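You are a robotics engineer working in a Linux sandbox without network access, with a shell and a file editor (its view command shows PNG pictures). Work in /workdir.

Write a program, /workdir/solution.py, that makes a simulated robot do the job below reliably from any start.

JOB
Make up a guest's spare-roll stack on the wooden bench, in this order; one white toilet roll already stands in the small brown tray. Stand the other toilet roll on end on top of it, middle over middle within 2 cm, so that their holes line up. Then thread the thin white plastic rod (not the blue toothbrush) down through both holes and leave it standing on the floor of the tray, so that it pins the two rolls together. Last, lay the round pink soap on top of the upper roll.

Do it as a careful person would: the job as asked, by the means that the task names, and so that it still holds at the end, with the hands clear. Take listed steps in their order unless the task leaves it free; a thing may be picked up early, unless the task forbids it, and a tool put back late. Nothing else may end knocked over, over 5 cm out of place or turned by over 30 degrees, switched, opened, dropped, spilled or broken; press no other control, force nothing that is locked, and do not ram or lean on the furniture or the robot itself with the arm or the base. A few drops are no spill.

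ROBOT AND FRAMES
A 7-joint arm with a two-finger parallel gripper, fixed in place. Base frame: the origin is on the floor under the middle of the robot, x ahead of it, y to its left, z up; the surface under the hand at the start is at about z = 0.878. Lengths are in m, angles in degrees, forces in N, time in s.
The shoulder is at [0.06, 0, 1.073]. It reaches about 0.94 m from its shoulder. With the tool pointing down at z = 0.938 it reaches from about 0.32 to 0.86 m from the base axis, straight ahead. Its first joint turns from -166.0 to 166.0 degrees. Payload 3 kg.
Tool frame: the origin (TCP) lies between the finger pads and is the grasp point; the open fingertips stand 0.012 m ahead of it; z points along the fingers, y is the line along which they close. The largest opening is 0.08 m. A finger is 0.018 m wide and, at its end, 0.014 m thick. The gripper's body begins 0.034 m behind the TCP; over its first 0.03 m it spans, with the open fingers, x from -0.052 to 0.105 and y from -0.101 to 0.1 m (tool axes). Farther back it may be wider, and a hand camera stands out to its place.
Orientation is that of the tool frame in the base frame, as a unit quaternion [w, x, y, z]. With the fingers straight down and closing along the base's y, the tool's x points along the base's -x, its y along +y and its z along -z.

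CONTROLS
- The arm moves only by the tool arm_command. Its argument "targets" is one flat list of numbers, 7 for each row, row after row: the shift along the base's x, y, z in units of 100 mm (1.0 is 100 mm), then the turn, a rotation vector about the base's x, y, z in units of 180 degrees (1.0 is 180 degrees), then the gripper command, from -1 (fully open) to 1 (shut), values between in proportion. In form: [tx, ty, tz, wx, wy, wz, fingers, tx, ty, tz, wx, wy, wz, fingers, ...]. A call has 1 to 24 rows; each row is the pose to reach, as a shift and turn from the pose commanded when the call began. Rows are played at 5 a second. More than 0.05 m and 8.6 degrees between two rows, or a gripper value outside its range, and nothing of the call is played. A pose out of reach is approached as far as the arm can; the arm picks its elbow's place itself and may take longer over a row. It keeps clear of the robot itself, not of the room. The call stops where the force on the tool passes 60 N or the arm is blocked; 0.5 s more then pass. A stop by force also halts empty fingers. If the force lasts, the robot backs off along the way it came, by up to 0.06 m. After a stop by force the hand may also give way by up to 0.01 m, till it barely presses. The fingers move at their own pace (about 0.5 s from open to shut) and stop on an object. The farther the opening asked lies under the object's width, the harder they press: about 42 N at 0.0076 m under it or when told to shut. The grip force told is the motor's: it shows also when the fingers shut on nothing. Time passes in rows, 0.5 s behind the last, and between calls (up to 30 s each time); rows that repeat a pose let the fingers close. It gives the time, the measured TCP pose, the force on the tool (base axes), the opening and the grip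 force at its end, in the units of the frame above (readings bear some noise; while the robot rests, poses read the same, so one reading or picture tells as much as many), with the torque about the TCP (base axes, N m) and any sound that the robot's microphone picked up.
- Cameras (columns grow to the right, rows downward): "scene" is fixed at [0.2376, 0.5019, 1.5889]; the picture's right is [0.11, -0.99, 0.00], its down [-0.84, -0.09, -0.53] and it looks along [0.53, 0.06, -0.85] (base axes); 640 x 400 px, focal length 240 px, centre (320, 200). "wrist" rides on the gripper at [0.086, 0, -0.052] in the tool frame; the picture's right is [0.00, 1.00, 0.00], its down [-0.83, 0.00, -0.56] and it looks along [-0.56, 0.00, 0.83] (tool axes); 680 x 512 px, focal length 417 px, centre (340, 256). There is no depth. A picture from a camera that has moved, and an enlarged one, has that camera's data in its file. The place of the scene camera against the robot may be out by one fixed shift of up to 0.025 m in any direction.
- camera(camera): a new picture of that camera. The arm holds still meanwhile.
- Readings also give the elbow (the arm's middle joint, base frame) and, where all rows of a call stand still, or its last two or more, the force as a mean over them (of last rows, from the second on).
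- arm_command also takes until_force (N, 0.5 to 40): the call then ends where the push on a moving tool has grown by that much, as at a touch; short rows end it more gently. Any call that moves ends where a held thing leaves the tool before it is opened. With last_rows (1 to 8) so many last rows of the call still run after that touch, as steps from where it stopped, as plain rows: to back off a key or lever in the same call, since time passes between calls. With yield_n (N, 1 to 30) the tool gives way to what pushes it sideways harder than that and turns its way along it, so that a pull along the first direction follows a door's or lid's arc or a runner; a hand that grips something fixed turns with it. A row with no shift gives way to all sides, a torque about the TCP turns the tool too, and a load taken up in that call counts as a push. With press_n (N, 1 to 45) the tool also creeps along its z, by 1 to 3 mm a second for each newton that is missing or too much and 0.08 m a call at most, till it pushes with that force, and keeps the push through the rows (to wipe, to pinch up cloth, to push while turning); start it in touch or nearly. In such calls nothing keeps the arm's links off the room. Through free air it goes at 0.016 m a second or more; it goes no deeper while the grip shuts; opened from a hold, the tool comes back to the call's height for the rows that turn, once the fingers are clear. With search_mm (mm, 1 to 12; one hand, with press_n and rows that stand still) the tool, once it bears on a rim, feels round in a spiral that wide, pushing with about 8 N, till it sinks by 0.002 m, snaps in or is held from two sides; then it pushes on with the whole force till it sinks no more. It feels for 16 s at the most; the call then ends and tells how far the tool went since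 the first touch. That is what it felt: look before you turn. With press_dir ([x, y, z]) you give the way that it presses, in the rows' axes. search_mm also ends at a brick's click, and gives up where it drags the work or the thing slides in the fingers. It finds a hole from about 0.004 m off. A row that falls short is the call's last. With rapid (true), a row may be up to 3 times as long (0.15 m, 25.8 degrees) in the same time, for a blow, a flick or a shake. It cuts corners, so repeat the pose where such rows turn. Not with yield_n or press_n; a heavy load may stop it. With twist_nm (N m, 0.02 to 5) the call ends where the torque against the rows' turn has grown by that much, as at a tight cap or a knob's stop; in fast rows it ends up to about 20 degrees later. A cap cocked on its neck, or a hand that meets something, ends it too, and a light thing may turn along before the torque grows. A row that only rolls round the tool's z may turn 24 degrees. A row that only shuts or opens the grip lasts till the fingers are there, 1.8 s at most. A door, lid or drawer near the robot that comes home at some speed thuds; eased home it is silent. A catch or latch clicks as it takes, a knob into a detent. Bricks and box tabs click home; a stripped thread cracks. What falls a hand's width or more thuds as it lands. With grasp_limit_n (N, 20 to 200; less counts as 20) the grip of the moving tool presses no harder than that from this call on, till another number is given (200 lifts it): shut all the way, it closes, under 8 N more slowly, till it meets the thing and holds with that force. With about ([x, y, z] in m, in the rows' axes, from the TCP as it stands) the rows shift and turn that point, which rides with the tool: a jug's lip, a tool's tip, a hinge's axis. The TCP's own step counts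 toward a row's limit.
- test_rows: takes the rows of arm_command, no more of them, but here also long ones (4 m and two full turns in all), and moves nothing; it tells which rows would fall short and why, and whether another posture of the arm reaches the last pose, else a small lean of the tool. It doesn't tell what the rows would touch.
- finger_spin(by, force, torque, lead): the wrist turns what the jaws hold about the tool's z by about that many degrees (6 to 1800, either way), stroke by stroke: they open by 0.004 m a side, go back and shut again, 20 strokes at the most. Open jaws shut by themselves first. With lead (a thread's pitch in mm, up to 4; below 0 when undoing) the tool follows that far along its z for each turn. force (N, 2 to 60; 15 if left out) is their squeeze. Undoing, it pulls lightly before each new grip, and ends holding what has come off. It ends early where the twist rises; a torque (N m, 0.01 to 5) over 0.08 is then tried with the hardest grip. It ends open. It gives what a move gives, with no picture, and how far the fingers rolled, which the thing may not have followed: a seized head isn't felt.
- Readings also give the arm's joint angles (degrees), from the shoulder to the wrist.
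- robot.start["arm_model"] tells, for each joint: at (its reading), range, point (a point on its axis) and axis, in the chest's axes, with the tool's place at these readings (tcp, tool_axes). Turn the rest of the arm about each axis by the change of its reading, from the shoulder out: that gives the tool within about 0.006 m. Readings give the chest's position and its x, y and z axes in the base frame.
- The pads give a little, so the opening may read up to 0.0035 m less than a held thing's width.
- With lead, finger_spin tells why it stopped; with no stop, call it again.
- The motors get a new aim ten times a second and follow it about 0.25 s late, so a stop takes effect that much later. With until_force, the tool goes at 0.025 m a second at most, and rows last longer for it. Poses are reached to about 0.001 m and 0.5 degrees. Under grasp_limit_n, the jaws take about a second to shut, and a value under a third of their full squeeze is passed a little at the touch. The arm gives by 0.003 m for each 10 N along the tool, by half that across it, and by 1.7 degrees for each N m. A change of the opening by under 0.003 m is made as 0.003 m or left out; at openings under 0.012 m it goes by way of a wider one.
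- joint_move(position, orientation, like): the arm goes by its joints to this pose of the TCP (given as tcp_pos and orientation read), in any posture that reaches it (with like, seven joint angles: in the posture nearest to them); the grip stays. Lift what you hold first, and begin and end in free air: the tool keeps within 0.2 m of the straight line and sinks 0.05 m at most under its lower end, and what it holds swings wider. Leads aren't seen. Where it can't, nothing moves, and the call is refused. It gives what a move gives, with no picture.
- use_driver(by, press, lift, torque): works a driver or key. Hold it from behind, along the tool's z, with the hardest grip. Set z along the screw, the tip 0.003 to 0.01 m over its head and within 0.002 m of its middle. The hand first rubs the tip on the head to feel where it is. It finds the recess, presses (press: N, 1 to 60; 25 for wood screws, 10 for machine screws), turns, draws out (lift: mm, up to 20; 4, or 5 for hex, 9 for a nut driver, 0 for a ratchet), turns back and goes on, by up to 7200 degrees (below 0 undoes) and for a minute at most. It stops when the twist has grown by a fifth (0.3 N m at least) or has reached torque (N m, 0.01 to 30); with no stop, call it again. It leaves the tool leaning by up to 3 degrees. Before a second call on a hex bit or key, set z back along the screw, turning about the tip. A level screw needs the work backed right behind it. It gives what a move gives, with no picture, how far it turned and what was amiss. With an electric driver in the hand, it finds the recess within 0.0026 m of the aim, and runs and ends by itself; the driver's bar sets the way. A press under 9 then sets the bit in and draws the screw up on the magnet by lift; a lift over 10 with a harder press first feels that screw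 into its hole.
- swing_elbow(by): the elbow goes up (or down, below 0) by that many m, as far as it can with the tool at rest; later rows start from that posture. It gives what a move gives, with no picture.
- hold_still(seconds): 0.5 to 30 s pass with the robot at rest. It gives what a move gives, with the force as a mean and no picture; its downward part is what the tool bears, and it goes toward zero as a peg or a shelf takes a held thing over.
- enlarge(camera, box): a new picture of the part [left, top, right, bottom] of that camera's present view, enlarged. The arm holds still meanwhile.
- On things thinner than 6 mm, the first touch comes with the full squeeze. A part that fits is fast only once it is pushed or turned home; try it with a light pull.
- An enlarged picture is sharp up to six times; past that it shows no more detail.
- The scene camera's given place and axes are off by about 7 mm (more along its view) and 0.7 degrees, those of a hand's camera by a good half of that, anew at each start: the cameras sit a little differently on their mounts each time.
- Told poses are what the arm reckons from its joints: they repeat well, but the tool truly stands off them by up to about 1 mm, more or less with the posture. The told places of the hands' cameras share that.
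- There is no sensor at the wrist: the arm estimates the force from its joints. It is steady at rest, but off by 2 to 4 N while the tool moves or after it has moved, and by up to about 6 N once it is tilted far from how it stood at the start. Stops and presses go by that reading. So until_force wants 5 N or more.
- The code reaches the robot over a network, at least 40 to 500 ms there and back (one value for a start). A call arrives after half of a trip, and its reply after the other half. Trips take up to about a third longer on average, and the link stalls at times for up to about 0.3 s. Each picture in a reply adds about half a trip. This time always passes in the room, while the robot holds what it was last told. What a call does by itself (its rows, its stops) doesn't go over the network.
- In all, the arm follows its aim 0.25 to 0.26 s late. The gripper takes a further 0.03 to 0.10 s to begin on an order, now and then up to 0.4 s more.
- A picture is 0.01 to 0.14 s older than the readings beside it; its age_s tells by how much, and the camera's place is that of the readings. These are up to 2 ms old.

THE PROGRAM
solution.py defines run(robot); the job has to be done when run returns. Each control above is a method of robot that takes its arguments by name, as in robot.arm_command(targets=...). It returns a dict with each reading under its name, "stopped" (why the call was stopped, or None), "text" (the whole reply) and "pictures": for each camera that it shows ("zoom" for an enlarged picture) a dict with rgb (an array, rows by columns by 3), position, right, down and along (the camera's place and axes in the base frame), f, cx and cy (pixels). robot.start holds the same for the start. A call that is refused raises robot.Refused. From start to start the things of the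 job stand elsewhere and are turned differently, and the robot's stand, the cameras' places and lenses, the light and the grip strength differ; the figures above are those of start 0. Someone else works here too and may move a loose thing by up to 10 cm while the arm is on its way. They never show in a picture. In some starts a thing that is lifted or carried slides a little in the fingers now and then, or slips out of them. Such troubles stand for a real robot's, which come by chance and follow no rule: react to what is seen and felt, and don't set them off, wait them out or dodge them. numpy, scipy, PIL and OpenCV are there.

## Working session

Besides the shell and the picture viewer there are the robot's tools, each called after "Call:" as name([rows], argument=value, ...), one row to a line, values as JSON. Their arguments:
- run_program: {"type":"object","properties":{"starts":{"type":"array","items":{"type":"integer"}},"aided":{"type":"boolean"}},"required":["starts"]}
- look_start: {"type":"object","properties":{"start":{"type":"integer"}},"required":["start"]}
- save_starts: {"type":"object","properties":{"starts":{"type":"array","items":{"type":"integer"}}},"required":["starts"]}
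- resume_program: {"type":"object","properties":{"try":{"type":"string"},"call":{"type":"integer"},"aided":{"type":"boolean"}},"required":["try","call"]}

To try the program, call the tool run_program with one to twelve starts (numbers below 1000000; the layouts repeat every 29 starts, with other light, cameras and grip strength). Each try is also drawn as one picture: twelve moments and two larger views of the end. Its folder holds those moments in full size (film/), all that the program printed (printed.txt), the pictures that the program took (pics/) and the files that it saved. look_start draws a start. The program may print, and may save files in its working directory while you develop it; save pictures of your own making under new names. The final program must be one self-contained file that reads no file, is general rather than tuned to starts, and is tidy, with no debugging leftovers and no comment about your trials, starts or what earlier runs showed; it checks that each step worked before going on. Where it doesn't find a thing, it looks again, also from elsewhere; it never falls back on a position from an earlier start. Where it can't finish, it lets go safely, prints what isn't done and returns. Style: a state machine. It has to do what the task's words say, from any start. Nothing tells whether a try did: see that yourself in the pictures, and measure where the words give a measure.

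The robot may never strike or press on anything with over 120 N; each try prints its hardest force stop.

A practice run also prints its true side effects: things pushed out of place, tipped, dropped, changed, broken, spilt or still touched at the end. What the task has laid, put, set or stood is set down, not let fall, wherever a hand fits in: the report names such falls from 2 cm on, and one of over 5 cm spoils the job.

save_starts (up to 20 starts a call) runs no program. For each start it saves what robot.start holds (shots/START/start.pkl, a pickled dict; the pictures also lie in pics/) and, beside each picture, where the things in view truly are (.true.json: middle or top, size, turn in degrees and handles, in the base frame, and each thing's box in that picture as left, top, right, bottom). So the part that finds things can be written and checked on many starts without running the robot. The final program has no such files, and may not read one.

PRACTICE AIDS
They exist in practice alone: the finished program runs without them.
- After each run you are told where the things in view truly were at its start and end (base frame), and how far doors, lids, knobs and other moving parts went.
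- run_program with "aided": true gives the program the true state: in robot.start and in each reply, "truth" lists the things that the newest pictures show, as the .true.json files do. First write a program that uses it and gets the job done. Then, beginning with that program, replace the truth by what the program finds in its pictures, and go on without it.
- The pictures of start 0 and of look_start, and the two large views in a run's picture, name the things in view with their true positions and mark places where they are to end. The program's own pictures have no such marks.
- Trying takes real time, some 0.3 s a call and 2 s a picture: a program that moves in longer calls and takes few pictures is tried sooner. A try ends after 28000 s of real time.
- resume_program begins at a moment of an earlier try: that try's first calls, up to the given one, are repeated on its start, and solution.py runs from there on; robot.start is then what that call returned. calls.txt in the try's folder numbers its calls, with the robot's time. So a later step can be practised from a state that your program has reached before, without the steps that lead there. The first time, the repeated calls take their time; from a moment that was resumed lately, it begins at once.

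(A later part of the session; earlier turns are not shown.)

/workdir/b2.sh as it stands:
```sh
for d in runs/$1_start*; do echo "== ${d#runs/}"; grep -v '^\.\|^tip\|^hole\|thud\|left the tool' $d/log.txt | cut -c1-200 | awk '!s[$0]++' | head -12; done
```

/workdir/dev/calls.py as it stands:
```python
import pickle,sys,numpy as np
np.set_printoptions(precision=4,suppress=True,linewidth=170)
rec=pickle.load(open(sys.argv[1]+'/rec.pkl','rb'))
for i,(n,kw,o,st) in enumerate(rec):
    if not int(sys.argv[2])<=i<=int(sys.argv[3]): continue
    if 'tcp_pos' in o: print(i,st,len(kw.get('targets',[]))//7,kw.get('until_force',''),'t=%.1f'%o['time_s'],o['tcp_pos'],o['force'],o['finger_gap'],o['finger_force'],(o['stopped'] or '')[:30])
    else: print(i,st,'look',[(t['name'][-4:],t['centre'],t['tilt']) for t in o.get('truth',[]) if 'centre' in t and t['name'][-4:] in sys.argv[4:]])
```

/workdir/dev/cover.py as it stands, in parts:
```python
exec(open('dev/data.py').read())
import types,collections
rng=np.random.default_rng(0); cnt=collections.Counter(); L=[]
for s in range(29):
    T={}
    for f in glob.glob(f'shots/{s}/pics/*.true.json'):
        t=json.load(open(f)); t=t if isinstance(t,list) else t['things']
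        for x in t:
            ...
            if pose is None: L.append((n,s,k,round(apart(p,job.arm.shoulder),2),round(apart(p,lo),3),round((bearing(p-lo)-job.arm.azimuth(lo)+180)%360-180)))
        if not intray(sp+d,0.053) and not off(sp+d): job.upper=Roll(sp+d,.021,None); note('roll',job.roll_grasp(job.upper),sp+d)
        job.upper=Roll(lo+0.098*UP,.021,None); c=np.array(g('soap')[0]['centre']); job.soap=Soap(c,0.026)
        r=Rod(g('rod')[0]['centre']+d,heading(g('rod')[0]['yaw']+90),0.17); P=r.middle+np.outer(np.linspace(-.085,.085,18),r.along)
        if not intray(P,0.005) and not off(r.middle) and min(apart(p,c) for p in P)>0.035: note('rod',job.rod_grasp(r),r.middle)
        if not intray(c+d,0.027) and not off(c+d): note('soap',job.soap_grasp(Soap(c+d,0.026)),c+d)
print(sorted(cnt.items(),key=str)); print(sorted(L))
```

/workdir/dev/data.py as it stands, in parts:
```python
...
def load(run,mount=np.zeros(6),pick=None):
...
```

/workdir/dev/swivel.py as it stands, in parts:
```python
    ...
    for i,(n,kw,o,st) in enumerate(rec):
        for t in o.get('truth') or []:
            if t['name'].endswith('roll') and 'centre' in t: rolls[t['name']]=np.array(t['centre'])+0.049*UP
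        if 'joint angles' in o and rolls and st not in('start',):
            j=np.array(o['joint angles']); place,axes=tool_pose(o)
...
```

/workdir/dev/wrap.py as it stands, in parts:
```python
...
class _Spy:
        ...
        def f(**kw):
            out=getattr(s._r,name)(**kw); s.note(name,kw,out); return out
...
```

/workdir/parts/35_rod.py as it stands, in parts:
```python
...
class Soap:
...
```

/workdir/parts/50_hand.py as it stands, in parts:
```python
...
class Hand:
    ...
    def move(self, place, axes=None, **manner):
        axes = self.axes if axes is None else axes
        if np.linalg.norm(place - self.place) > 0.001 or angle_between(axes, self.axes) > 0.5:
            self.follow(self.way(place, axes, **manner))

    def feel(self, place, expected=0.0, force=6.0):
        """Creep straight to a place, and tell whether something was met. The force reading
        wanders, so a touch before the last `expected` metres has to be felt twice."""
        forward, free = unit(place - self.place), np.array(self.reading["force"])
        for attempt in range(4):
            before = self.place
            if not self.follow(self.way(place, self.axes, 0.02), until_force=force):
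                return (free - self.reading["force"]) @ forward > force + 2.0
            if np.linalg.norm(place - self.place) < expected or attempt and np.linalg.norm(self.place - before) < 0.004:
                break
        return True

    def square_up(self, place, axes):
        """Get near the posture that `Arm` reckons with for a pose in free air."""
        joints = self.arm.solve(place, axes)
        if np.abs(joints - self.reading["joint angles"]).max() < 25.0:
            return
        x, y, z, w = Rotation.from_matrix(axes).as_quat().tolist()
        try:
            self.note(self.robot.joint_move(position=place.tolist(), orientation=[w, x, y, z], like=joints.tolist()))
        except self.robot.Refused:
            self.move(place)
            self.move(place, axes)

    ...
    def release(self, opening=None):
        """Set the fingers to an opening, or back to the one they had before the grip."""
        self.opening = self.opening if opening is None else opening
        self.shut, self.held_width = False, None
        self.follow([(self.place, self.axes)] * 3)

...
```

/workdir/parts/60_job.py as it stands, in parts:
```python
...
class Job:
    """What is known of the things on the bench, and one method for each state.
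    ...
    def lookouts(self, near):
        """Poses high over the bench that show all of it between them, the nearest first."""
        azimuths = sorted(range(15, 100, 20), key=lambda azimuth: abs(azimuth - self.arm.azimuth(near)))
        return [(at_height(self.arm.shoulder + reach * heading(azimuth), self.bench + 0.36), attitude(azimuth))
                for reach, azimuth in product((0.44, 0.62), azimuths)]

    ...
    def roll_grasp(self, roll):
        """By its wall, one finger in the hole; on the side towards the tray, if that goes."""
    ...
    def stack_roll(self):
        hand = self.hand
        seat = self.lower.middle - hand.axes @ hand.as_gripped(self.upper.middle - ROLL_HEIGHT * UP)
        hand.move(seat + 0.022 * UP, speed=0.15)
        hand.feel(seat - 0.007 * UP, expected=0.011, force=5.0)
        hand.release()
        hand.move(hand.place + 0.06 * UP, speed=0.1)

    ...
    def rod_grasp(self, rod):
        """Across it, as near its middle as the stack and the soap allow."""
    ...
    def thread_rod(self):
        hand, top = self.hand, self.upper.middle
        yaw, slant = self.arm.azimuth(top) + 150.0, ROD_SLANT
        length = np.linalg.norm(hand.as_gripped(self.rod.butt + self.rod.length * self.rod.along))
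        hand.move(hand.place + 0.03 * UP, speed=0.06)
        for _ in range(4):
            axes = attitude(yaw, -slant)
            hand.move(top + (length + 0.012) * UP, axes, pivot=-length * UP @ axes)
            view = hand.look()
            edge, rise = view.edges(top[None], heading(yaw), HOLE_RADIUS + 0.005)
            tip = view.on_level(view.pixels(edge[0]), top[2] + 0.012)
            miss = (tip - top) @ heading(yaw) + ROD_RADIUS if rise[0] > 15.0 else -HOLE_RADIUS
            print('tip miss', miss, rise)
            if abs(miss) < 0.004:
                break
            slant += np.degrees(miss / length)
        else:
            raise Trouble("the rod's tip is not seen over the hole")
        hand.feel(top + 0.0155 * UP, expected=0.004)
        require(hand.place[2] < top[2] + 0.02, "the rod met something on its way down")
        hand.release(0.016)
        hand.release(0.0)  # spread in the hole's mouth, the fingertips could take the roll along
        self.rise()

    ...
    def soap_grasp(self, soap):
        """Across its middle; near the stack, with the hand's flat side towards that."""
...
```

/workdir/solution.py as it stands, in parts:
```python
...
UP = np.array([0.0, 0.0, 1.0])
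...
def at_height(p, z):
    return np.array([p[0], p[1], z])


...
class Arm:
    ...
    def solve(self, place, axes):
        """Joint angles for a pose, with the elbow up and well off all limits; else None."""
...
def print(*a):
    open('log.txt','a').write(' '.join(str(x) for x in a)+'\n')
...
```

Call:
run_program(starts=[4,5,9,12,17,25,33,34], aided=true)

```text
start 4: the program ran to its end; ended at 78 s after 48 calls; force stops 0; side effects: stir rod is still touched; picture: runs/014_start4/film.png
truly, at the start (base frame, m): toilet roll middle [0.274, 0.729, 0.937], turned -52.0 degrees; toilet roll middle [0.398, 0.525, 0.941], turned -140.0 degrees; stirring rod middle [0.557, 0.338, 0.893], turned -140.0 degrees; tag tray top [0.398, 0.525, 0.892], turned -140.0 degrees; guest soap middle [0.551, 0.241, 0.896], turned 141.0 degrees
truly, at the end (base frame, m): toilet roll middle [0.396, 0.527, 1.039], turned -73.0 degrees; toilet roll middle [0.398, 0.526, 0.941], turned -140.0 degrees; stirring rod middle [0.556, 0.337, 0.893], turned -140.0 degrees; tag tray top [0.398, 0.526, 0.892], turned -140.0 degrees; guest soap middle [0.551, 0.241, 0.896], turned 141.0 degrees; tag tray middle [0.398, 0.526, 0.899], turned -140.0 degrees; silk wash bottle middle [0.854, 0.537, 0.972], turned -44.0 degrees; silk wash bottle cap middle [0.854, 0.537, 1.049], turned -44.0 degrees; top mending drawer middle [0.895, 0.179, 0.737], slid to 0.0 (shut 0.0, open 0.578); flannel middle [0.588, 0.756, 0.891], its own corners [[0.365, 0.774, 0.891], [0.563, 0.544, 0.891], [0.798, 0.737, 0.891], [0.601, 0.967, 0.891]], 100% lying open; pressing board middle [0.984, 0.261, 0.895], turned -50.0 degrees
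truly, parts that move: kitchen scale tare button slides from 0 (shut) to 2 (open) mm: -0 at the start, -0 to -0 on the way, -0 at the end; top mending drawer slides from 0 (shut) to 578 (open) mm: 0 at the start, 0 to 0 on the way, 0 at the end
CRASH

start 5: the program ran to its end; ended at 84 s after 52 calls; force stops 0; side effects: stir rod is still touched; picture: runs/014_start5/film.png
truly, at the start (base frame, m): toilet roll middle [0.317, 0.673, 0.932], turned 30.0 degrees; toilet roll middle [0.416, 0.525, 0.936], turned -141.0 degrees; stirring rod middle [0.569, 0.333, 0.888], turned -141.0 degrees; guest soap middle [0.647, 0.435, 0.89], turned 131.0 degrees
truly, at the end (base frame, m): toilet roll middle [0.417, 0.526, 1.034], turned 3.0 degrees; toilet roll middle [0.415, 0.526, 0.936], turned -141.0 degrees; stirring rod middle [0.569, 0.333, 0.888], turned -142.0 degrees; guest soap middle [0.647, 0.435, 0.89], turned 131.0 degrees; tag tray middle [0.415, 0.526, 0.894], turned -141.0 degrees; silk wash bottle middle [0.871, 0.523, 0.967], turned -45.0 degrees; silk wash bottle cap middle [0.871, 0.523, 1.044], turned -45.0 degrees; flannel middle [0.612, 0.75, 0.885], its own corners [[0.39, 0.774, 0.886], [0.581, 0.539, 0.886], [0.822, 0.725, 0.886], [0.631, 0.96, 0.886]], 100% lying open; pressing board middle [0.994, 0.244, 0.89], turned -51.0 degrees; right detergent cupboard door middle [0.437, 0.328, 0.479], turned to 0.0 degrees (shut 0.0, open 95.0)
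truly, parts that move: kitchen scale tare button slides from 0 (shut) to 2 (open) mm: -0 at the start, -0 to -0 on the way, -0 at the end; top mending drawer slides from 0 (shut) to 578 (open) mm: 0 at the start, 0 to 0 on the way, 0 at the end; right detergent cupboard door turns from 0 (shut) to 95 (open) degrees: 0 at the start, 0 to 0 on the way, 0 at the end
CRASH

start 9: the program ran to its end; ended at 78 s after 45 calls; force stops 0; side effects: stir rod is still touched; picture: runs/014_start9/film.png
truly, at the start (base frame, m): toilet roll middle [0.219, 0.728, 0.938], turned 41.0 degrees; toilet roll middle [0.356, 0.529, 0.942], turned -136.0 degrees; stirring rod middle [0.526, 0.353, 0.894], turned -136.0 degrees; tag tray top [0.356, 0.529, 0.893], turned -136.0 degrees; guest soap middle [0.519, 0.484, 0.897], turned -123.0 degrees; tag tray middle [0.356, 0.529, 0.9], turned -136.0 degrees
truly, at the end (base frame, m): toilet roll middle [0.356, 0.531, 1.04], turned 21.0 degrees; toilet roll middle [0.355, 0.53, 0.942], turned -136.0 degrees; stirring rod middle [0.527, 0.353, 0.894], turned -136.0 degrees; tag tray top [0.355, 0.53, 0.893], turned -136.0 degrees; guest soap middle [0.519, 0.484, 0.897], turned -123.0 degrees; tag tray middle [0.355, 0.53, 0.9], turned -136.0 degrees; flannel middle [0.529, 0.772, 0.892], its own corners [[0.306, 0.775, 0.892], [0.518, 0.559, 0.892], [0.74, 0.768, 0.892], [0.527, 0.983, 0.892]], 100% lying open
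truly, parts that move: kitchen scale tare button slides from 0 (shut) to 2 (open) mm: -0 at the start, -0 to -0 on the way, -0 at the end
CRASH

start 12: the program ran to its end; ended at 99 s after 55 calls; force stops 0; side effects: stir rod is still touched; picture: runs/014_start12/film.png
truly, at the start (base frame, m): toilet roll middle [0.112, 0.716, 0.923], turned -71.0 degrees; toilet roll middle [0.37, 0.555, 0.927], turned -135.0 degrees; stirring rod middle [0.544, 0.382, 0.879], turned -135.0 degrees; tag tray top [0.37, 0.555, 0.878], turned -135.0 degrees; guest soap middle [0.665, 0.304, 0.883], turned 165.0 degrees; tag tray middle [0.37, 0.555, 0.885], turned -135.0 degrees
truly, at the end (base frame, m): toilet roll middle [0.371, 0.556, 1.025], turned -96.0 degrees; toilet roll middle [0.37, 0.555, 0.927], turned -135.0 degrees; stirring rod middle [0.556, 0.283, 0.879], turned -137.0 degrees; guest soap middle [0.665, 0.304, 0.883], turned 165.0 degrees; tag tray middle [0.37, 0.555, 0.885], turned -135.0 degrees; silk wash bottle middle [0.823, 0.605, 0.958], turned -39.0 degrees; pressing board middle [0.976, 0.341, 0.881], turned -45.0 degrees; handkerchief middle [0.994, 0.327, 0.889], its own corners [[0.779, 0.331, 0.889], [0.974, 0.128, 0.892], [1.188, 0.319, 0.889], [0.993, 0.523, 0.889]], 100% lying open; silk wash bottle cap middle [0.823, 0.605, 1.036], turned -39.0 degrees
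truly, parts that move: kitchen scale tare button slides from 0 (shut) to 2 (open) mm: -0 at the start, -0 to -0 on the way, -0 at the end
CRASH

start 17: the program ran to its end; ended at 97 s after 52 calls; force stops 0; side effects: stir rod is still touched; picture: runs/014_start17/film.png
truly, at the start (base frame, m): toilet roll middle [0.024, 0.714, 0.928], turned -126.0 degrees; toilet roll middle [0.263, 0.624, 0.932], turned -130.0 degrees; stirring rod middle [0.452, 0.467, 0.884], turned -130.0 degrees; tag tray top [0.263, 0.624, 0.882], turned -130.0 degrees; guest soap middle [0.477, 0.377, 0.887], turned -42.0 degrees
truly, at the end (base frame, m): toilet roll middle [0.262, 0.627, 1.03], turned -149.0 degrees; toilet roll middle [0.263, 0.625, 0.932], turned -130.0 degrees; stirring rod middle [0.513, 0.411, 0.884], turned -130.0 degrees; guest soap middle [0.477, 0.377, 0.887], turned -42.0 degrees; tag tray middle [0.263, 0.624, 0.89], turned -130.0 degrees; silk wash bottle middle [0.71, 0.715, 0.963], turned -34.0 degrees; silk wash bottle cap middle [0.71, 0.715, 1.04], turned -34.0 degrees; pressing board middle [0.886, 0.466, 0.886], turned -40.0 degrees; handkerchief middle [0.905, 0.453, 0.893], its own corners [[0.691, 0.438, 0.893], [0.904, 0.253, 0.896], [1.099, 0.464, 0.893], [0.887, 0.648, 0.893]], 100% lying open
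truly, parts that move: kitchen scale tare button slides from 0 (shut) to 2 (open) mm: -0 at the start, -0 to -0 on the way, -0 at the end
CRASH

start 25: the program ran to its end; ended at 74 s after 45 calls; force stops 0; side effects: stir rod is still touched; picture: runs/014_start25/film.png
truly, at the start (base frame, m): toilet roll middle [0.152, 0.706, 0.926], turned 152.0 degrees; toilet roll middle [0.314, 0.5, 0.93], turned -134.0 degrees; stirring rod middle [0.491, 0.33, 0.882], turned -134.0 degrees; tag tray top [0.314, 0.5, 0.881], turned -134.0 degrees; guest soap middle [0.457, 0.474, 0.885], turned 126.0 degrees; tag tray middle [0.314, 0.5, 0.888], turned -134.0 degrees
truly, at the end (base frame, m): toilet roll middle [0.308, 0.506, 1.028], turned 136.0 degrees; toilet roll middle [0.314, 0.5, 0.93], turned -134.0 degrees; stirring rod middle [0.491, 0.33, 0.882], turned -134.0 degrees; guest soap middle [0.457, 0.474, 0.885], turned 126.0 degrees; tag tray middle [0.314, 0.5, 0.888], turned -134.0 degrees; flannel middle [0.479, 0.749, 0.88], its own corners [[0.256, 0.744, 0.88], [0.476, 0.535, 0.88], [0.69, 0.752, 0.88], [0.47, 0.96, 0.88]], 100% lying open; pressing board middle [0.924, 0.297, 0.884], turned -44.0 degrees
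truly, parts that move: kitchen scale tare button slides from 0 (shut) to 2 (open) mm: -0 at the start, -0 to -0 on the way, -0 at the end
CRASH

start 33: the program ran to its end; ended at 95 s after 56 calls; force stops 0; side effects: stir rod is still touched; picture: runs/014_start33/film.png
truly, at the start (base frame, m): toilet roll middle [0.274, 0.729, 0.937], turned -52.0 degrees; toilet roll middle [0.398, 0.526, 0.941], turned -140.0 degrees; stirring rod middle [0.557, 0.338, 0.893], turned -140.0 degrees; guest soap middle [0.551, 0.241, 0.896], turned 141.0 degrees
truly, at the end (base frame, m): toilet roll middle [0.396, 0.527, 1.039], turned -77.0 degrees; toilet roll middle [0.398, 0.526, 0.941], turned -140.0 degrees; stirring rod middle [0.557, 0.339, 0.893], turned -140.0 degrees; guest soap middle [0.551, 0.241, 0.896], turned 141.0 degrees; tag tray middle [0.398, 0.526, 0.899], turned -140.0 degrees; silk wash bottle middle [0.853, 0.537, 0.972], turned -44.0 degrees; silk wash bottle cap middle [0.853, 0.537, 1.049], turned -44.0 degrees; flannel middle [0.588, 0.756, 0.891], its own corners [[0.365, 0.774, 0.891], [0.563, 0.544, 0.891], [0.798, 0.738, 0.891], [0.601, 0.967, 0.891]], 100% lying open; pressing board middle [0.984, 0.261, 0.895], turned -50.0 degrees
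truly, parts that move: kitchen scale tare button slides from 0 (shut) to 2 (open) mm: -0 at the start, -0 to -0 on the way, -0 at the end; top peg drawer slides from 0 (shut) to 578 (open) mm: 0 at the start, 0 to 0 on the way, 0 at the end; top mending drawer slides from 0 (shut) to 578 (open) mm: 0 at the start, 0 to 0 on the way, 0 at the end
CRASH

start 34: the program ran to its end; ended at 82 s after 51 calls; force stops 0; side effects: stir rod is still touched; picture: runs/014_start34/film.png
truly, at the start (base frame, m): toilet roll middle [0.317, 0.673, 0.932], turned 30.0 degrees; toilet roll middle [0.416, 0.525, 0.936], turned -141.0 degrees; stirring rod middle [0.569, 0.333, 0.888], turned -141.0 degrees; guest soap middle [0.647, 0.435, 0.89], turned 131.0 degrees; tag tray middle [0.416, 0.525, 0.894], turned -141.0 degrees
truly, at the end (base frame, m): toilet roll middle [0.417, 0.524, 1.034], turned 9.0 degrees; toilet roll middle [0.416, 0.525, 0.936], turned -141.0 degrees; stirring rod middle [0.568, 0.333, 0.888], turned -141.0 degrees; guest soap middle [0.647, 0.435, 0.89], turned 131.0 degrees; tag tray middle [0.416, 0.525, 0.894], turned -141.0 degrees; silk wash bottle middle [0.872, 0.523, 0.967], turned -45.0 degrees; silk wash bottle cap middle [0.872, 0.523, 1.044], turned -45.0 degrees; top mending drawer middle [0.903, 0.164, 0.732], slid to 0.0 (shut 0.0, open 0.578); flannel middle [0.613, 0.75, 0.885], its own corners [[0.39, 0.774, 0.886], [0.581, 0.539, 0.886], [0.822, 0.725, 0.886], [0.632, 0.96, 0.886]], 100% lying open; pressing board middle [0.994, 0.244, 0.89], turned -51.0 degrees; right detergent cupboard door middle [0.437, 0.328, 0.479], turned to 0.0 degrees (shut 0.0, open 95.0)
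truly, parts that move: kitchen scale tare button slides from 0 (shut) to 2 (open) mm: -0 at the start, -0 to -0 on the way, -0 at the end; top mending drawer slides from 0 (shut) to 578 (open) mm: 0 at the start, 0 to 0 on the way, 0 at the end; right detergent cupboard door turns from 0 (shut) to 95 (open) degrees: 0 at the start, 0 to 0 on the way, 0 at the end
CRASH
```

```bash
cd /workdir && sh b2.sh 014; python3 dev/swivel.py 014; grep -h '^hole' runs/014*/log.txt | awk '{printf "%.0f/%.0f ",$2,$3}'
```

```text
== 014_start12
take_rod: the rod has moved
Traceback (most recent call last):
  File "solution.py", line 1043, in run
    try: _run(SPY)
         ~~~~^^^^^
  File "solution.py", line 958, in run
    state = getattr(job, state)() or onward
            ~~~~~~~~~~~~~~~~~~~^^
  File "solution.py", line 1028, in g
    try: return f(job)
                ~^^^^^
  File "solution.py", line 978, in g
== 014_start17
take_rod: the rod has moved
Traceback (most recent call last):
  File "solution.py", line 1043, in run
    try: _run(SPY)
         ~~~~^^^^^
  File "solution.py", line 958, in run
    state = getattr(job, state)() or onward
            ~~~~~~~~~~~~~~~~~~~^^
  File "solution.py", line 1028, in g
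    try: return f(job)
                ~^^^^^
  File "solution.py", line 978, in g
== 014_start25
Traceback (most recent call last):
  File "solution.py", line 1043, in run
    try: _run(SPY)
         ~~~~^^^^^
  File "solution.py", line 958, in run
    state = getattr(job, state)() or onward
            ~~~~~~~~~~~~~~~~~~~^^
  File "solution.py", line 1028, in g
    try: return f(job)
                ~^^^^^
  File "solution.py", line 978, in g
    _done.add(name); h=job.hand; th=getattr(job,thing); held=h.in_tool(th.middle)
== 014_start33
take_roll: the roll is not seen in its place
Traceback (most recent call last):
  File "solution.py", line 1043, in run
    try: _run(SPY)
         ~~~~^^^^^
  File "solution.py", line 958, in run
    state = getattr(job, state)() or onward
            ~~~~~~~~~~~~~~~~~~~^^
  File "solution.py", line 1028, in g
    try: return f(job)
                ~^^^^^
  File "solution.py", line 978, in g
== 014_start34
take_roll: the roll is not seen in its place
Traceback (most recent call last):
  File "solution.py", line 1043, in run
    try: _run(SPY)
         ~~~~^^^^^
  File "solution.py", line 958, in run
    state = getattr(job, state)() or onward
            ~~~~~~~~~~~~~~~~~~~^^
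  File "solution.py", line 1028, in g
    try: return f(job)
                ~^^^^^
  File "solution.py", line 978, in g
== 014_start4
Traceback (most recent call last):
  File "solution.py", line 1043, in run
    try: _run(SPY)
         ~~~~^^^^^
  File "solution.py", line 958, in run
    state = getattr(job, state)() or onward
            ~~~~~~~~~~~~~~~~~~~^^
  File "solution.py", line 1028, in g
    try: return f(job)
                ~^^^^^
  File "solution.py", line 978, in g
    _done.add(name); h=job.hand; th=getattr(job,thing); held=h.in_tool(th.middle)
== 014_start5
take_roll: the roll is not seen in its place
Traceback (most recent call last):
  File "solution.py", line 1043, in run
    try: _run(SPY)
         ~~~~^^^^^
  File "solution.py", line 958, in run
    state = getattr(job, state)() or onward
            ~~~~~~~~~~~~~~~~~~~^^
  File "solution.py", line 1028, in g
    try: return f(job)
                ~^^^^^
  File "solution.py", line 978, in g
== 014_start9
Traceback (most recent call last):
  File "solution.py", line 1043, in run
    try: _run(SPY)
         ~~~~^^^^^
  File "solution.py", line 958, in run
    state = getattr(job, state)() or onward
            ~~~~~~~~~~~~~~~~~~~^^
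  File "solution.py", line 1028, in g
    try: return f(job)
                ~^^^^^
  File "solution.py", line 978, in g
    _done.add(name); h=job.hand; th=getattr(job,thing); held=h.in_tool(th.middle)
014_start12 clear 0.141 take_rod 40 | swivel -11 find_roll 9 | elbow z 1.27 take_roll
014_start17 clear 0.154 take_rod 37 | swivel 13 find_roll 11 | elbow z 1.27 take_roll
014_start25 clear 0.11 take_rod 42 | swivel 9 find_roll 13 | elbow z 1.28 take_roll
014_start33 clear 0.111 take_rod 53 | swivel 7 find_roll 24 | elbow z 1.24 take_roll
014_start34 clear 0.116 take_rod 48 | swivel 9 lift_roll 28 | elbow z 1.25 take_roll
014_start4 clear 0.119 take_rod 45 | swivel -16 find_roll 11 | elbow z 1.23 lift_roll
014_start5 clear 0.116 take_rod 49 | swivel -12 find_roll 9 | elbow z 1.22 lift_roll
014_start9 clear 0.115 take_rod 42 | swivel 8 lift_roll 23 | elbow z 1.25 lift_roll
16/22 15/20 13/17 15/21 20/27 16/19 16/21 13/17 
```

```bash
cd /workdir && sed -i 's/h.in_tool/h.as_gripped/' dev/place.py && python3 - <<'E'
def sub(f,a,b):
    s=open(f).read(); assert s.count(a)==1,(f,a,s.count(a)); open(f,'w').write(s.replace(a,b))
J='parts/60_job.py'; H='parts/50_hand.py'
sub(J,'hand.feel(top + 0.0155 * UP, expected=0.004)','hand.feel(at_height((top + self.lower.middle) / 2, top[2] + 0.0155), expected=0.004)')
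E
cat parts/*.py dev/place.py dev/wrap.py > solution.py; python3 -c "import solution"; grep -n 'in_tool\|touch_ground' solution.py; python3 dev/calls.py runs/014_start25 14 34 roll | cut -c1-150
```

```text
14 find_roll look [('roll', [0.152, 0.706, 0.926], 0), ('roll', [0.314, 0.5, 0.93], 0)]
15 take_roll 5  t=23.6 [0.1892, 0.7009, 1.018] [0.4, 0.0, 0.5] 0.08 0.1 
16 take_roll look [('roll', [0.152, 0.706, 0.926], 0), ('roll', [0.314, 0.5, 0.93], 0)]
17 take_roll 2  t=24.8 [0.189, 0.7011, 0.9981] [0.8, 0.1, 1.8] 0.08 0.2 
18 take_roll look [('roll', [0.152, 0.706, 0.926], 0), ('roll', [0.314, 0.5, 0.93], 0)]
19 take_roll 3  t=26.4 [0.189, 0.7011, 0.9982] [0.7, 0.1, 1.6] 0.055 0.1 
20 take_roll 12 7.0 t=29.4 [0.1883, 0.7013, 0.9568] [0.3, -0.1, 0.4] 0.055 0.0 
21 take_roll 4  t=32.4 [0.1885, 0.7014, 0.9568] [0.4, -0.2, 0.0] 0.0307 14.8 
22 lift_roll 4  t=33.8 [0.1884, 0.7018, 0.9777] [-0.6, -0.6, -0.4] 0.0301 16.2 
23 lift_roll 6  t=35.6 [0.1883, 0.7012, 1.0876] [1.1, -0.4, -1.5] 0.0301 17.1 
24 lift_roll 7  t=37.6 [0.2223, 0.5466, 1.0883] [0.9, 1.5, 0.7] 0.0301 16.7 
25 lift_roll look [('roll', [0.191, 0.564, 1.057], 0), ('roll', [0.314, 0.5, 0.93], 0)]
26 stack_roll 6  t=39.6 [0.3463, 0.4833, 1.0811] [-0.6, -1.7, 0.0] 0.0301 17.0 
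27 stack_roll 9 5.0 t=42.0 [0.347, 0.4842, 1.0569] [-0.7, -3.9, 13.1] 0.0301 17.1 
28 stack_roll 3  t=43.4 [0.3466, 0.484, 1.0519] [0.0, -1.1, 0.3] 0.055 0.1 
29 stack_roll 5  t=45.0 [0.3461, 0.4837, 1.1125] [0.3, 0.7, -0.6] 0.055 0.0 
30 check_stack 3  t=46.2 [0.3142, 0.5006, 1.1375] [0.6, -0.2, 0.1] 0.055 0.1 
31 check_stack look [('roll', [0.308, 0.506, 1.028], 0), ('roll', [0.314, 0.5, 0.93], 0)]
32 check_stack 22  t=51.4 [0.2672, 0.4894, 1.2242] [-1.0, 0.0, -0.2] 0.08 0.1 
33 check_stack look [('roll', [0.308, 0.506, 1.028], 0), ('roll', [0.314, 0.5, 0.93], 0)]
34 find_rod 23  t=56.8 [0.313, 0.3603, 1.2384] [0.2, 1.7, -0.5] 0.08 0.1 
```

Call:
run_program(starts=[4,5,9,12,17,25], aided=true)

```text
start 4: the program ran to its end; ended at 284 s after 167 calls; force stops 0; side effects: none; picture: runs/015_start4/film.png
truly, at the start (base frame, m): toilet roll middle [0.274, 0.729, 0.937], turned -52.0 degrees; toilet roll middle [0.398, 0.525, 0.941], turned -140.0 degrees; stirring rod middle [0.557, 0.338, 0.893], turned -140.0 degrees; tag tray top [0.398, 0.525, 0.892], turned -140.0 degrees; guest soap middle [0.551, 0.241, 0.896], turned 141.0 degrees
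truly, at the end (base frame, m): toilet roll middle [0.398, 0.529, 1.039], turned -71.0 degrees; toilet roll middle [0.398, 0.526, 0.941], turned -140.0 degrees; guest soap middle [0.396, 0.529, 1.096], turned -79.0 degrees; tag tray middle [0.398, 0.526, 0.899], turned -140.0 degrees
truly, parts that move: kitchen scale tare button slides from 0 (shut) to 2 (open) mm: -0 at the start, -0 to -0 on the way, -0 at the end; top peg drawer slides from 0 (shut) to 578 (open) mm: 0 at the start, 0 to 0 on the way, 0 at the end; top mending drawer slides from 0 (shut) to 578 (open) mm: 0 at the start, 0 to 0 on the way, 0 at the end; clothes peg jaw turns from 0 (shut) to 17 (open) degrees: -0 at the start, -0 to -0 on the way, -0 at the end; clothes peg jaw turns from 0 (shut) to 17 (open) degrees: -0 at the start, -0 to -0 on the way, -0 at the end; bathroom cleaner spray trigger turns from 0 (shut) to 20 (open) degrees: -0 at the start, -0 to -0 on the way, -0 at the end; right detergent cupboard door turns from 0 (shut) to 95 (open) degrees: 0 at the start, 0 to 0 on the way, 0 at the end; clothes peg jaw turns from 0 (shut) to 17 (open) degrees: -0 at the start, -0 to -0 on the way, -0 at the end

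start 5: the program ran to its end; ended at 291 s after 158 calls; force stops 0; side effects: none; picture: runs/015_start5/film.png
truly, at the start (base frame, m): toilet roll middle [0.317, 0.673, 0.932], turned 30.0 degrees; toilet roll middle [0.416, 0.525, 0.936], turned -141.0 degrees; stirring rod middle [0.569, 0.333, 0.888], turned -141.0 degrees; guest soap middle [0.647, 0.435, 0.89], turned 131.0 degrees
truly, at the end (base frame, m): toilet roll middle [0.414, 0.528, 1.034], turned 15.0 degrees; toilet roll middle [0.415, 0.526, 0.936], turned -141.0 degrees; guest soap middle [0.413, 0.528, 1.09], turned -114.0 degrees; tag tray middle [0.415, 0.526, 0.894], turned -141.0 degrees
truly, parts that move: kitchen scale tare button slides from 0 (shut) to 2 (open) mm: -0 at the start, -0 to -0 on the way, -0 at the end; top mending drawer slides from 0 (shut) to 578 (open) mm: 0 at the start, 0 to 0 on the way, 0 at the end; right detergent cupboard door turns from 0 (shut) to 95 (open) degrees: 0 at the start, 0 to 0 on the way, 0 at the end; bathroom cleaner spray trigger turns from 0 (shut) to 20 (open) degrees: -0 at the start, -0 to -0 on the way, -0 at the end; clothes peg jaw turns from 0 (shut) to 17 (open) degrees: -0 at the start, -0 to -0 on the way, -0 at the end

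start 9: the program ran to its end; ended at 304 s after 166 calls; force stops 0; side effects: none; picture: runs/015_start9/film.png
truly, at the start (base frame, m): toilet roll middle [0.219, 0.728, 0.938], turned 41.0 degrees; toilet roll middle [0.356, 0.529, 0.942], turned -136.0 degrees; stirring rod middle [0.526, 0.353, 0.894], turned -136.0 degrees; tag tray top [0.356, 0.529, 0.893], turned -136.0 degrees; guest soap middle [0.519, 0.484, 0.897], turned -123.0 degrees; tag tray middle [0.356, 0.529, 0.9], turned -136.0 degrees
truly, at the end (base frame, m): toilet roll middle [0.357, 0.53, 1.04], turned 30.0 degrees; toilet roll middle [0.355, 0.529, 0.942], turned -136.0 degrees; guest soap middle [0.357, 0.531, 1.097], turned -144.0 degrees; tag tray middle [0.355, 0.529, 0.9], turned -136.0 degrees
truly, parts that move: kitchen scale tare button slides from 0 (shut) to 2 (open) mm: -0 at the start, -0 to -0 on the way, -0 at the end; clothes peg jaw turns from 0 (shut) to 17 (open) degrees: -0 at the start, -0 to -0 on the way, -0 at the end; clothes peg jaw turns from 0 (shut) to 17 (open) degrees: -0 at the start, -0 to -0 on the way, -0 at the end; clothes peg jaw turns from 0 (shut) to 17 (open) degrees: -0 at the start, -0 to -0 on the way, -0 at the end

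start 12: the program ran to its end; ended at 303 s after 163 calls; force stops 0; side effects: none; picture: runs/015_start12/film.png
truly, at the start (base frame, m): toilet roll middle [0.112, 0.716, 0.923], turned -71.0 degrees; toilet roll middle [0.37, 0.555, 0.927], turned -135.0 degrees; stirring rod middle [0.544, 0.382, 0.879], turned -135.0 degrees; tag tray top [0.37, 0.555, 0.878], turned -135.0 degrees; guest soap middle [0.665, 0.304, 0.883], turned 165.0 degrees; tag tray middle [0.37, 0.555, 0.885], turned -135.0 degrees
truly, at the end (base frame, m): toilet roll middle [0.374, 0.557, 1.025], turned -100.0 degrees; toilet roll middle [0.37, 0.555, 0.927], turned -135.0 degrees; guest soap middle [0.375, 0.555, 1.083], turned -90.0 degrees; tag tray middle [0.37, 0.555, 0.885], turned -135.0 degrees
truly, parts that move: kitchen scale tare button slides from 0 (shut) to 2 (open) mm: -0 at the start, -0 to -0 on the way, -0 at the end; top peg drawer slides from 0 (shut) to 578 (open) mm: 0 at the start, 0 to 0 on the way, 0 at the end; bathroom cleaner spray trigger turns from 0 (shut) to 20 (open) degrees: -0 at the start, -0 to -0 on the way, -0 at the end; clothes peg jaw turns from 0 (shut) to 17 (open) degrees: -0 at the start, -0 to -0 on the way, -0 at the end

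start 17: the program ran to its end; ended at 267 s after 138 calls; force stops 0; side effects: none; picture: runs/015_start17/film.png
truly, at the start (base frame, m): toilet roll middle [0.024, 0.714, 0.928], turned -126.0 degrees; toilet roll middle [0.263, 0.624, 0.932], turned -130.0 degrees; stirring rod middle [0.452, 0.467, 0.884], turned -130.0 degrees; tag tray top [0.263, 0.624, 0.882], turned -130.0 degrees; guest soap middle [0.477, 0.377, 0.887], turned -42.0 degrees
truly, at the end (base frame, m): toilet roll middle [0.262, 0.625, 1.03], turned -149.0 degrees; toilet roll middle [0.263, 0.625, 0.932], turned -130.0 degrees; guest soap middle [0.261, 0.625, 1.087], turned 49.0 degrees; tag tray middle [0.263, 0.624, 0.89], turned -130.0 degrees
truly, parts that move: kitchen scale tare button slides from 0 (shut) to 2 (open) mm: -0 at the start, -0 to -0 on the way, -0 at the end; top mending drawer slides from 0 (shut) to 578 (open) mm: 0 at the start, 0 to 0 on the way, 0 at the end

start 25: the program ran to its end; ended at 321 s after 184 calls; force stops 0; side effects: none; picture: runs/015_start25/film.png
truly, at the start (base frame, m): toilet roll middle [0.152, 0.706, 0.926], turned 152.0 degrees; toilet roll middle [0.314, 0.5, 0.93], turned -134.0 degrees; stirring rod middle [0.491, 0.33, 0.882], turned -134.0 degrees; tag tray top [0.314, 0.5, 0.881], turned -134.0 degrees; guest soap middle [0.457, 0.474, 0.885], turned 126.0 degrees; tag tray middle [0.314, 0.5, 0.888], turned -134.0 degrees
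truly, at the end (base frame, m): toilet roll middle [0.312, 0.508, 1.028], turned 125.0 degrees; toilet roll middle [0.314, 0.501, 0.93], turned -134.0 degrees; guest soap middle [0.313, 0.503, 1.085], turned -124.0 degrees; tag tray middle [0.314, 0.5, 0.888], turned -134.0 degrees
truly, parts that move: kitchen scale tare button slides from 0 (shut) to 2 (open) mm: -0 at the start, -0 to -0 on the way, -0 at the end; clothes peg jaw turns from 0 (shut) to 17 (open) degrees: -0 at the start, -0 to -0 on the way, -0 at the end
```

```bash
cd /workdir && sh b2.sh 015; python3 dev/swivel.py 015; grep -h '^hole' runs/015*/log.txt | awk '{printf "%.0f/%.0f ",$2,$3}'
```

```text
== 015_start12
take_roll: the views of the roll disagree
take_rod: SCEN placed at [0.634  0.489  0.8832]
take_soap: SCEN dropped at [0.4335 0.486  1.0861]
Done: the rolls are stacked and pinned, with the soap on top.
== 015_start17
take_roll: the views of the roll disagree
take_rod: SCEN placed at [0.5386 0.5539 0.8871]
take_soap: SCEN dropped at [0.3319 0.5501 1.0934]
Done: the rolls are stacked and pinned, with the soap on top.
== 015_start25
lift_roll: it slipped out of the fingers
take_rod: SCEN placed at [0.5934 0.4088 0.885 ]
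take_soap: SCEN dropped at [0.3801 0.4227 1.088 ]
Done: the rolls are stacked and pinned, with the soap on top.
== 015_start4
take_roll: the roll is not seen in its place
take_rod: SCEN placed at [0.6352 0.5046 0.8961]
take_soap: SCEN dropped at [0.4983 0.4999 1.1013]
Done: the rolls are stacked and pinned, with the soap on top.
== 015_start5
take_rod: SCEN placed at [0.7032 0.4017 0.8908]
take_soap: SCEN dropped at [0.5082 0.4745 1.0945]
Done: the rolls are stacked and pinned, with the soap on top.
== 015_start9
take_roll: the roll is not seen in its place
take_rod: SCEN placed at [0.6089 0.4707 0.8979]
take_soap: SCEN dropped at [0.4294 0.475  1.1014]
Done: the rolls are stacked and pinned, with the soap on top.
015_start12 clear 0.098 take_soap 149 | swivel -35 withdraw 162 | elbow z 1.21 rest_rod
015_start17 clear 0.094 take_soap 124 | swivel 23 rest_rod 72 | elbow z 1.24 rest_rod
015_start25 clear 0.089 take_soap 169 | swivel -42 withdraw 183 | elbow z 1.26 take_roll
015_start4 clear 0.079 take_rod 59 | swivel 62 take_soap 152 | elbow z 1.17 take_rod
015_start5 clear 0.088 take_soap 100 | swivel 39 find_soap 138 | elbow z 1.18 take_rod
015_start9 clear 0.088 take_soap 152 | swivel -37 withdraw 165 | elbow z 1.24 rest_rod
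15/22 18/73 17/22 13/62 14/18 12/76 16/20 16/69 16/22 17/103 13/17 14/61 
```

```bash
cd /workdir && python3 - <<'E'
def sub(f,a,b):
    s=open(f).read(); assert s.count(a)==1,(f,a,s.count(a)); open(f,'w').write(s.replace(a,b))
J='parts/60_job.py'; H='parts/50_hand.py'
sub(H,'''                return (free - self.reading["force"]) @ forward > force + 2.0
''','''                pushing = (free - self.reading["force"]) @ forward > force + 2.0
                if pushing:
                    self.move(2 * self.place - place)  # back by as much as the arm has given
                return pushing
''')
sub(J,'''        hand.feel(seat - 0.007 * UP, expected=0.011, force=5.0)
        hand.release()
''','''        hand.feel(seat - 0.005 * UP, expected=0.009, force=5.0)
        hand.release(hand.gap + 0.016)
''')
sub('dev/swivel.py','''        for t in o.get('truth') or []:
            if t['name'].endswith('roll') and 'centre' in t: rolls[t['name']]=np.array(t['centre'])+0.049*UP
''','''        T=[t for t in o.get('truth') or [] if t['name'].endswith('roll') and 'centre' in t]
        if len(T)==2: rolls={k:np.array(t['centre'])+0.049*UP for k,t in enumerate(T)}
''')
E
python3 dev/swivel.py 010 011 012 013 015 | sort -k3 -n | head -14
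```

```text
013_start9 clear -0.008 rest_rod 161 | swivel -16 find_rod 144 | elbow z 1.19 rest_rod
011_start19 clear 0.006 take_soap 148 | swivel 61 regrip_rod 110 | elbow z 1.18 take_soap
011_start18 clear 0.011 take_rod 69 | swivel 48 regrip_rod 86 | elbow z 1.14 take_rod
012_start27 clear 0.011 take_soap 94 | swivel 32 regrip_rod 73 | elbow z 1.23 take_roll
012_start31 clear 0.011 take_soap 90 | swivel -17 find_soap 74 | elbow z 1.3 lift_roll
015_start9 clear 0.011 take_soap 152 | swivel -37 withdraw 165 | elbow z 1.24 rest_rod
015_start4 clear 0.013 take_rod 59 | swivel 62 take_soap 152 | elbow z 1.17 take_rod
015_start25 clear 0.018 take_soap 169 | swivel -42 withdraw 183 | elbow z 1.26 take_roll
012_start26 clear 0.019 take_soap 81 | swivel -25 find_soap 73 | elbow z 1.28 find_soap
015_start5 clear 0.019 take_soap 144 | swivel 39 find_soap 138 | elbow z 1.18 take_rod
013_start7 clear 0.024 take_soap 143 | swivel -20 withdraw 156 | elbow z 1.21 take_roll
015_start17 clear 0.025 take_soap 124 | swivel 23 rest_rod 72 | elbow z 1.24 rest_rod
012_start22 clear 0.026 take_soap 80 | swivel 28 regrip_rod 59 | elbow z 1.21 take_soap
010_start6 clear 0.027 take_rod 73 | swivel -39 find_rod 63 | elbow z 1.24 take_soap
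```

```bash
cd /workdir && sed -i 's/\["joint angles"\]).max() < 25.0/["joint angles"]).max() < 12.0/' parts/50_hand.py && python3 - <<'E'
s=open('dev/cover.py').read()
s=s.replace("import types,collections","""import types,collections
def both(job,f,x):
    for job.arm.swing in (0.,45.):
        p=f(x)
        if p: break
    job.arm.swing=0.; return p""").replace("job.roll_grasp(job.upper)","both(job,job.roll_grasp,job.upper)").replace("job.rod_grasp(r)","both(job,job.rod_grasp,r)").replace("job.soap_grasp(Soap(c+d,0.026))","both(job,job.soap_grasp,Soap(c+d,0.026))")
open('dev/cover.py','w').write(s)
E
python3 dev/cover.py; python3 dev/moved.py 007 008 009 010 011 012 013 014 015 | awk '{k=$1" "$2; split($4,a,"="); D[k]+=a[2]; R[k]=$6; A[k]=$5} END{for(k in D) print k,D[k],A[k],R[k]}' | sort | grep -v '013_.*soap' | tr '\n' ';'
```

```text
[(('rod', -24), 6), (('rod', 0), 237), (('rod', 12), 26), (('roll', 0), 206), (('roll', 16), 24), (('roll', 24), 12), (('roll', 31), 7), (('roll', 8), 32), (('roll', None), 7), (('soap', -26), 11), (('soap', -34), 4), (('soap', 0), 226), (('soap', 10), 40), (('soap', 17), 19), (('soap', 20), 1), (('soap', None), 1)]
[('roll', 3, 1, 0.89, 0.313, 35), ('roll', 3, 2, 0.91, 0.34, 40), ('roll', 3, 3, 0.9, 0.365, 50), ('roll', 11, 2, 0.9, 0.35, 62), ('roll', 11, 3, 0.9, 0.354, 63), ('roll', 27, 2, 0.9, 0.364, 60), ('roll', 27, 3, 0.89, 0.377, 63), ('soap', 22, 4, 0.76, 0.13, -47)]
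010_start10 roll 0.063 dir=63 r=0.67>0.70;010_start5 rod 0.053 dir=94 r=0.61>0.64;010_start8 roll 0.052 dir=-21 r=0.66>0.65;011_start12 rod 0.052 dir=36 r=0.62>0.67;011_start18 roll 0.075 dir=107 r=0.73>0.74;011_start19 rod 0.057 dir=105 r=0.63>0.65;011_start20 rod 0.053 dir=17 r=0.56>0.61;012_start19 roll 0.08 dir=41 r=0.69>0.72;012_start27 roll 0.078 dir=-72 r=0.75>0.72;012_start31 soap 0.075 dir=34 r=0.52>0.54;012_start32 rod 0.086 dir=10 r=0.62>0.64;013_start11 rod 0.065 dir=-16 r=0.63>0.66;013_start14 roll 0.069 dir=-172 r=0.77>0.76;013_start5 roll 0.054 dir=135 r=0.74>0.74;014_start12 rod 0.1 dir=-79 r=0.57>0.57;014_start17 rod 0.082 dir=-41 r=0.61>0.61;014_start33 roll 0.06 dir=-172 r=0.74>0.74;014_start34 roll 0.065 dir=142 r=0.74>0.74;014_start5 roll 0.094 dir=131 r=0.75>0.77;015_start12 roll 0.05 dir=76 r=0.72>0.77;015_start17 roll 0.067 dir=-12 r=0.71>0.70;015_start4 roll 0.096 dir=132 r=0.80>0.81;015_start9 roll 0.072 dir=-101 r=0.68>0.67;
```

```bash
cd /workdir && cp -r parts parts_dbg && sed -i "/print('hole'/d" parts/30_rolls.py && sed -i "/print('tip miss'/d; /^        rod_in_hole(self.upper.sighting/d" parts/60_job.py && cat parts/*.py > solution.py && awk 'length>119{print FILENAME": "FNR": "length}' parts/*.py; python3 -m pyflakes solution.py 2>&1 | head; grep -n 'print\|truth' solution.py; python3 - <<'E'
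import re,pickle,types
s=open('solution.py').read()
for n in set(re.findall(r'def (\w+)',s))|set(re.findall(r'\b[A-Z_]{3,}\b',s))|set(re.findall(r'self\.(\w+)',s)):
    if len(re.findall(r'\b'+n+r'\b',s))<2: print('unused',n)
from solution import *
job=Job(types.SimpleNamespace(start=pickle.load(open('shots/2/start.pkl','rb'))))
for job.bench in (0.865,0.895):
  for job.arm.swing in (0.,45.):
    print([None if (j:=job.arm.solve(*l)) is None else int(j[3]) for l in job.lookouts(job.hand.place)])
E
sed -n '/the job$/,$p' solution.py | sed -n 1,150p
```

```text
parts/50_hand.py: 117: 120
parts/50_hand.py: 123: 121
parts/50_hand.py: 133: 122
parts/50_hand.py: 160: 120
parts/60_job.py: 181: 120
python3.13: No module named pyflakes
713:                print(f"letting go: {trouble}")
960:            print(f"{state}: {trouble}")
964:        print("Done: the rolls are stacked and pinned, with the soap on top.")
968:        print("Not done:", "; ".join(GOALS[name] for name in ahead if name in GOALS))
unused INTER_LINEAR
unused run
unused CHAIN_APPROX_NONE
unused RETR_LIST
unused BORDER_CONSTANT
unused WARP_INVERSE_MAP
[118, 118, 118, 118, 118, 80, 80, 80, 80, 80]
[117, 117, 117, 117, 117, 80, 80, 80, 80, 80]
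[113, 113, 113, 113, 113, 74, 74, 74, 74, 74]
[112, 112, 112, 112, 112, 74, 74, 74, 74, 74]
# ---------------------------------------------------------------- the job

class Job:
    """What is known of the things on the bench, and one method for each state.
    A state raises Trouble where it fails, and may name the state to go on with."""

    def __init__(self, robot):
        self.hand = Hand(robot)
        self.arm = self.hand.arm
        self.bench = BENCH_Z
        self.lower = self.upper = self.rod = self.soap = None
        self.failed_grasps = []

    # ---- getting about

    @property
    def ceiling(self):
        """A height at which the hand passes over the finished stack."""
        return self.bench + 2 * ROLL_HEIGHT + 0.065

    def columns(self):
        rolls = [(roll.middle, ROLL_RADIUS) for roll in (self.lower, self.upper) if roll]
        return rolls + [(self.bench * UP, np.inf)]

    def over(self, place, axes):
        """The place at the ceiling over a low one, drawn in as far as the reach demands."""
        inward = -heading(self.arm.azimuth(place))
        places = [at_height(place + back * inward, max(place[2], self.ceiling)) for back in np.arange(0, 0.2, 0.02)]
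        return next((high for high in places if self.arm.solve(high, axes) is not None), places[0])

    def first_fitting(self, poses, margin=0.01):
        """The first pose to which the hand can come down, and that has not failed before; or None."""
        for place, axes in poses:
            failed = any(apart(place, p) < 0.025 and abs(axes[:, 1] @ r[:, 1]) > 0.8 for p, r in self.failed_grasps)
            if not failed and self.arm.fits(place, axes, self.columns(), margin):
                way_down = np.linspace(place + 0.06 * UP, self.over(place, axes), 4)
                if all(self.arm.fits(step, axes, self.columns(), margin) for step in way_down):
                    return place, axes
        return None

    def rise(self):
        hand = self.hand
        if hand.place[2] < self.ceiling - 0.005:
            high = self.over(hand.place, hand.axes)
            if apart(high, hand.place) > 0.01:
                hand.move(hand.place + 0.03 * UP)
            hand.move(high)

    def way_is_free(self, place, axes):
        poses, columns = self.hand.way(place, axes), self.columns()
        tips = np.vstack([p + OPEN_FINGERTIPS @ r.T for p, r in poses])
        return clearance(tips, columns).min() > 0.025 and all(self.arm.fits(*pose, columns, 0.02) for pose in poses)

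    def travel(self, place, axes):
        """Go to a pose; over the top of the rolls, if they are in the direct way."""
        if not self.way_is_free(place, axes):
            self.rise()
            self.hand.move(self.over(place, axes), axes)
        self.hand.move(place, axes)

    def look_from(self, place, axes):
        self.travel(place, axes)
        return self.hand.look()

    def look_at(self, point, preferred):
        """From the ceiling, with the point in the part of the picture that the fingers leave free."""
        for axes in (preferred, attitude(self.arm.azimuth(point))):
            sight, under = axes @ [-0.4, 0.0, 1.0], point - axes @ self.hand.eye
            place = under + sight * (self.ceiling - under[2]) / sight[2]
            if self.arm.solve(place, axes) is not None:
                break
        return self.look_from(self.over(place, axes), axes)

    def look_down_on_stack(self):
        self.hand.opening = WIDEST
        eye = self.lower.middle + (ROLL_HEIGHT + 0.235) * UP
        axes = attitude(self.arm.azimuth(eye) + 130.0, -30.0)
        return self.look_from(eye - axes @ self.hand.eye, axes)

    def lookouts(self, near):
        """Poses high over the bench that show all of it between them, the nearest first."""
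        azimuths = sorted(range(15, 100, 20), key=lambda azimuth: abs(azimuth - self.arm.azimuth(near)))
        return [(at_height(self.arm.shoulder + reach * heading(azimuth), self.bench + 0.36), attitude(azimuth))
                for reach, azimuth in product((0.44, 0.62), azimuths)]

    def survey(self, near):
        """The views from the lookouts; then once more with the elbow aside, which
        lets the forearm come down closer to the stack."""
        self.hand.opening = WIDEST
        for swing, lookout in product((0.0, 45.0), self.lookouts(near)):
            self.travel(*lookout)
            self.arm.swing = swing
            self.hand.square_up(*lookout)
            yield self.hand.look()

    def search(self, find, grasp, height, last):
        """Scan the bench for a thing, and make sure of it from above where it would be
        taken. Returns the thing and that view."""
        for view in self.survey((last or self.lower).middle):
            thing = find(view, view.on_level(view.middle, self.bench + height), 0.3)
            pose = thing and grasp(thing)
            if pose:
                view = self.look_at(thing.middle, pose[1])
                again = find(view, thing.middle, 0.13)
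                if again and apart(again.middle, thing.middle) < 0.025:
                    return again, view
        self.failed_grasps.clear()
        raise Trouble("it is nowhere in sight where the hand could take it")

    def pinch_off_ground(self, place, thinnest, thickest):
        """Feel for the ground, which the fingertips should meet at that place, and grip
        just clear of it. Returns by how much it lay higher."""
        hand = self.hand
        self.failed_grasps.append((place, hand.axes))
        hand.move(place + 0.025 * UP)
        touched = hand.feel(place - 0.01 * UP, expected=0.014)
        higher = hand.place[2] - place[2]
        require(touched and higher < 0.013, "the fingers did not come down on the bench")
        hand.move(hand.place + 0.0015 * UP)
        hand.grip(thinnest, thickest)
        self.failed_grasps.clear()
        return higher

    def lay_on_stack(self, place, axes):
        """Set a light thing down on the stack, which is soft and is not to be pressed."""
        self.travel(place + 0.045 * UP, axes)
        self.hand.move(place + 0.01 * UP, speed=0.1)
        self.hand.feel(place, expected=0.003, force=5.0)
        self.hand.release()
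        self.rise()

    def let_go(self):
        """Put back whatever is held, open the fingers and get clear, as far as each goes."""
        for step in (self.hand.carry_back, self.hand.release, self.rise):
            try:
                step()
            except (Trouble, self.hand.robot.Refused) as trouble:
                print(f"letting go: {trouble}")

    def withdraw(self):
        self.travel(*self.lookouts(self.hand.place)[0])

    # ---- the tray's roll

    def get_ready(self):
        self.hand.square_up(*self.lookouts(self.hand.place)[0])

    def find_tray_roll(self):
        for view in self.survey(self.hand.place):
            for roll in standing_rolls(view, self.bench + TRAY_FLOOR + ROLL_HEIGHT):
```

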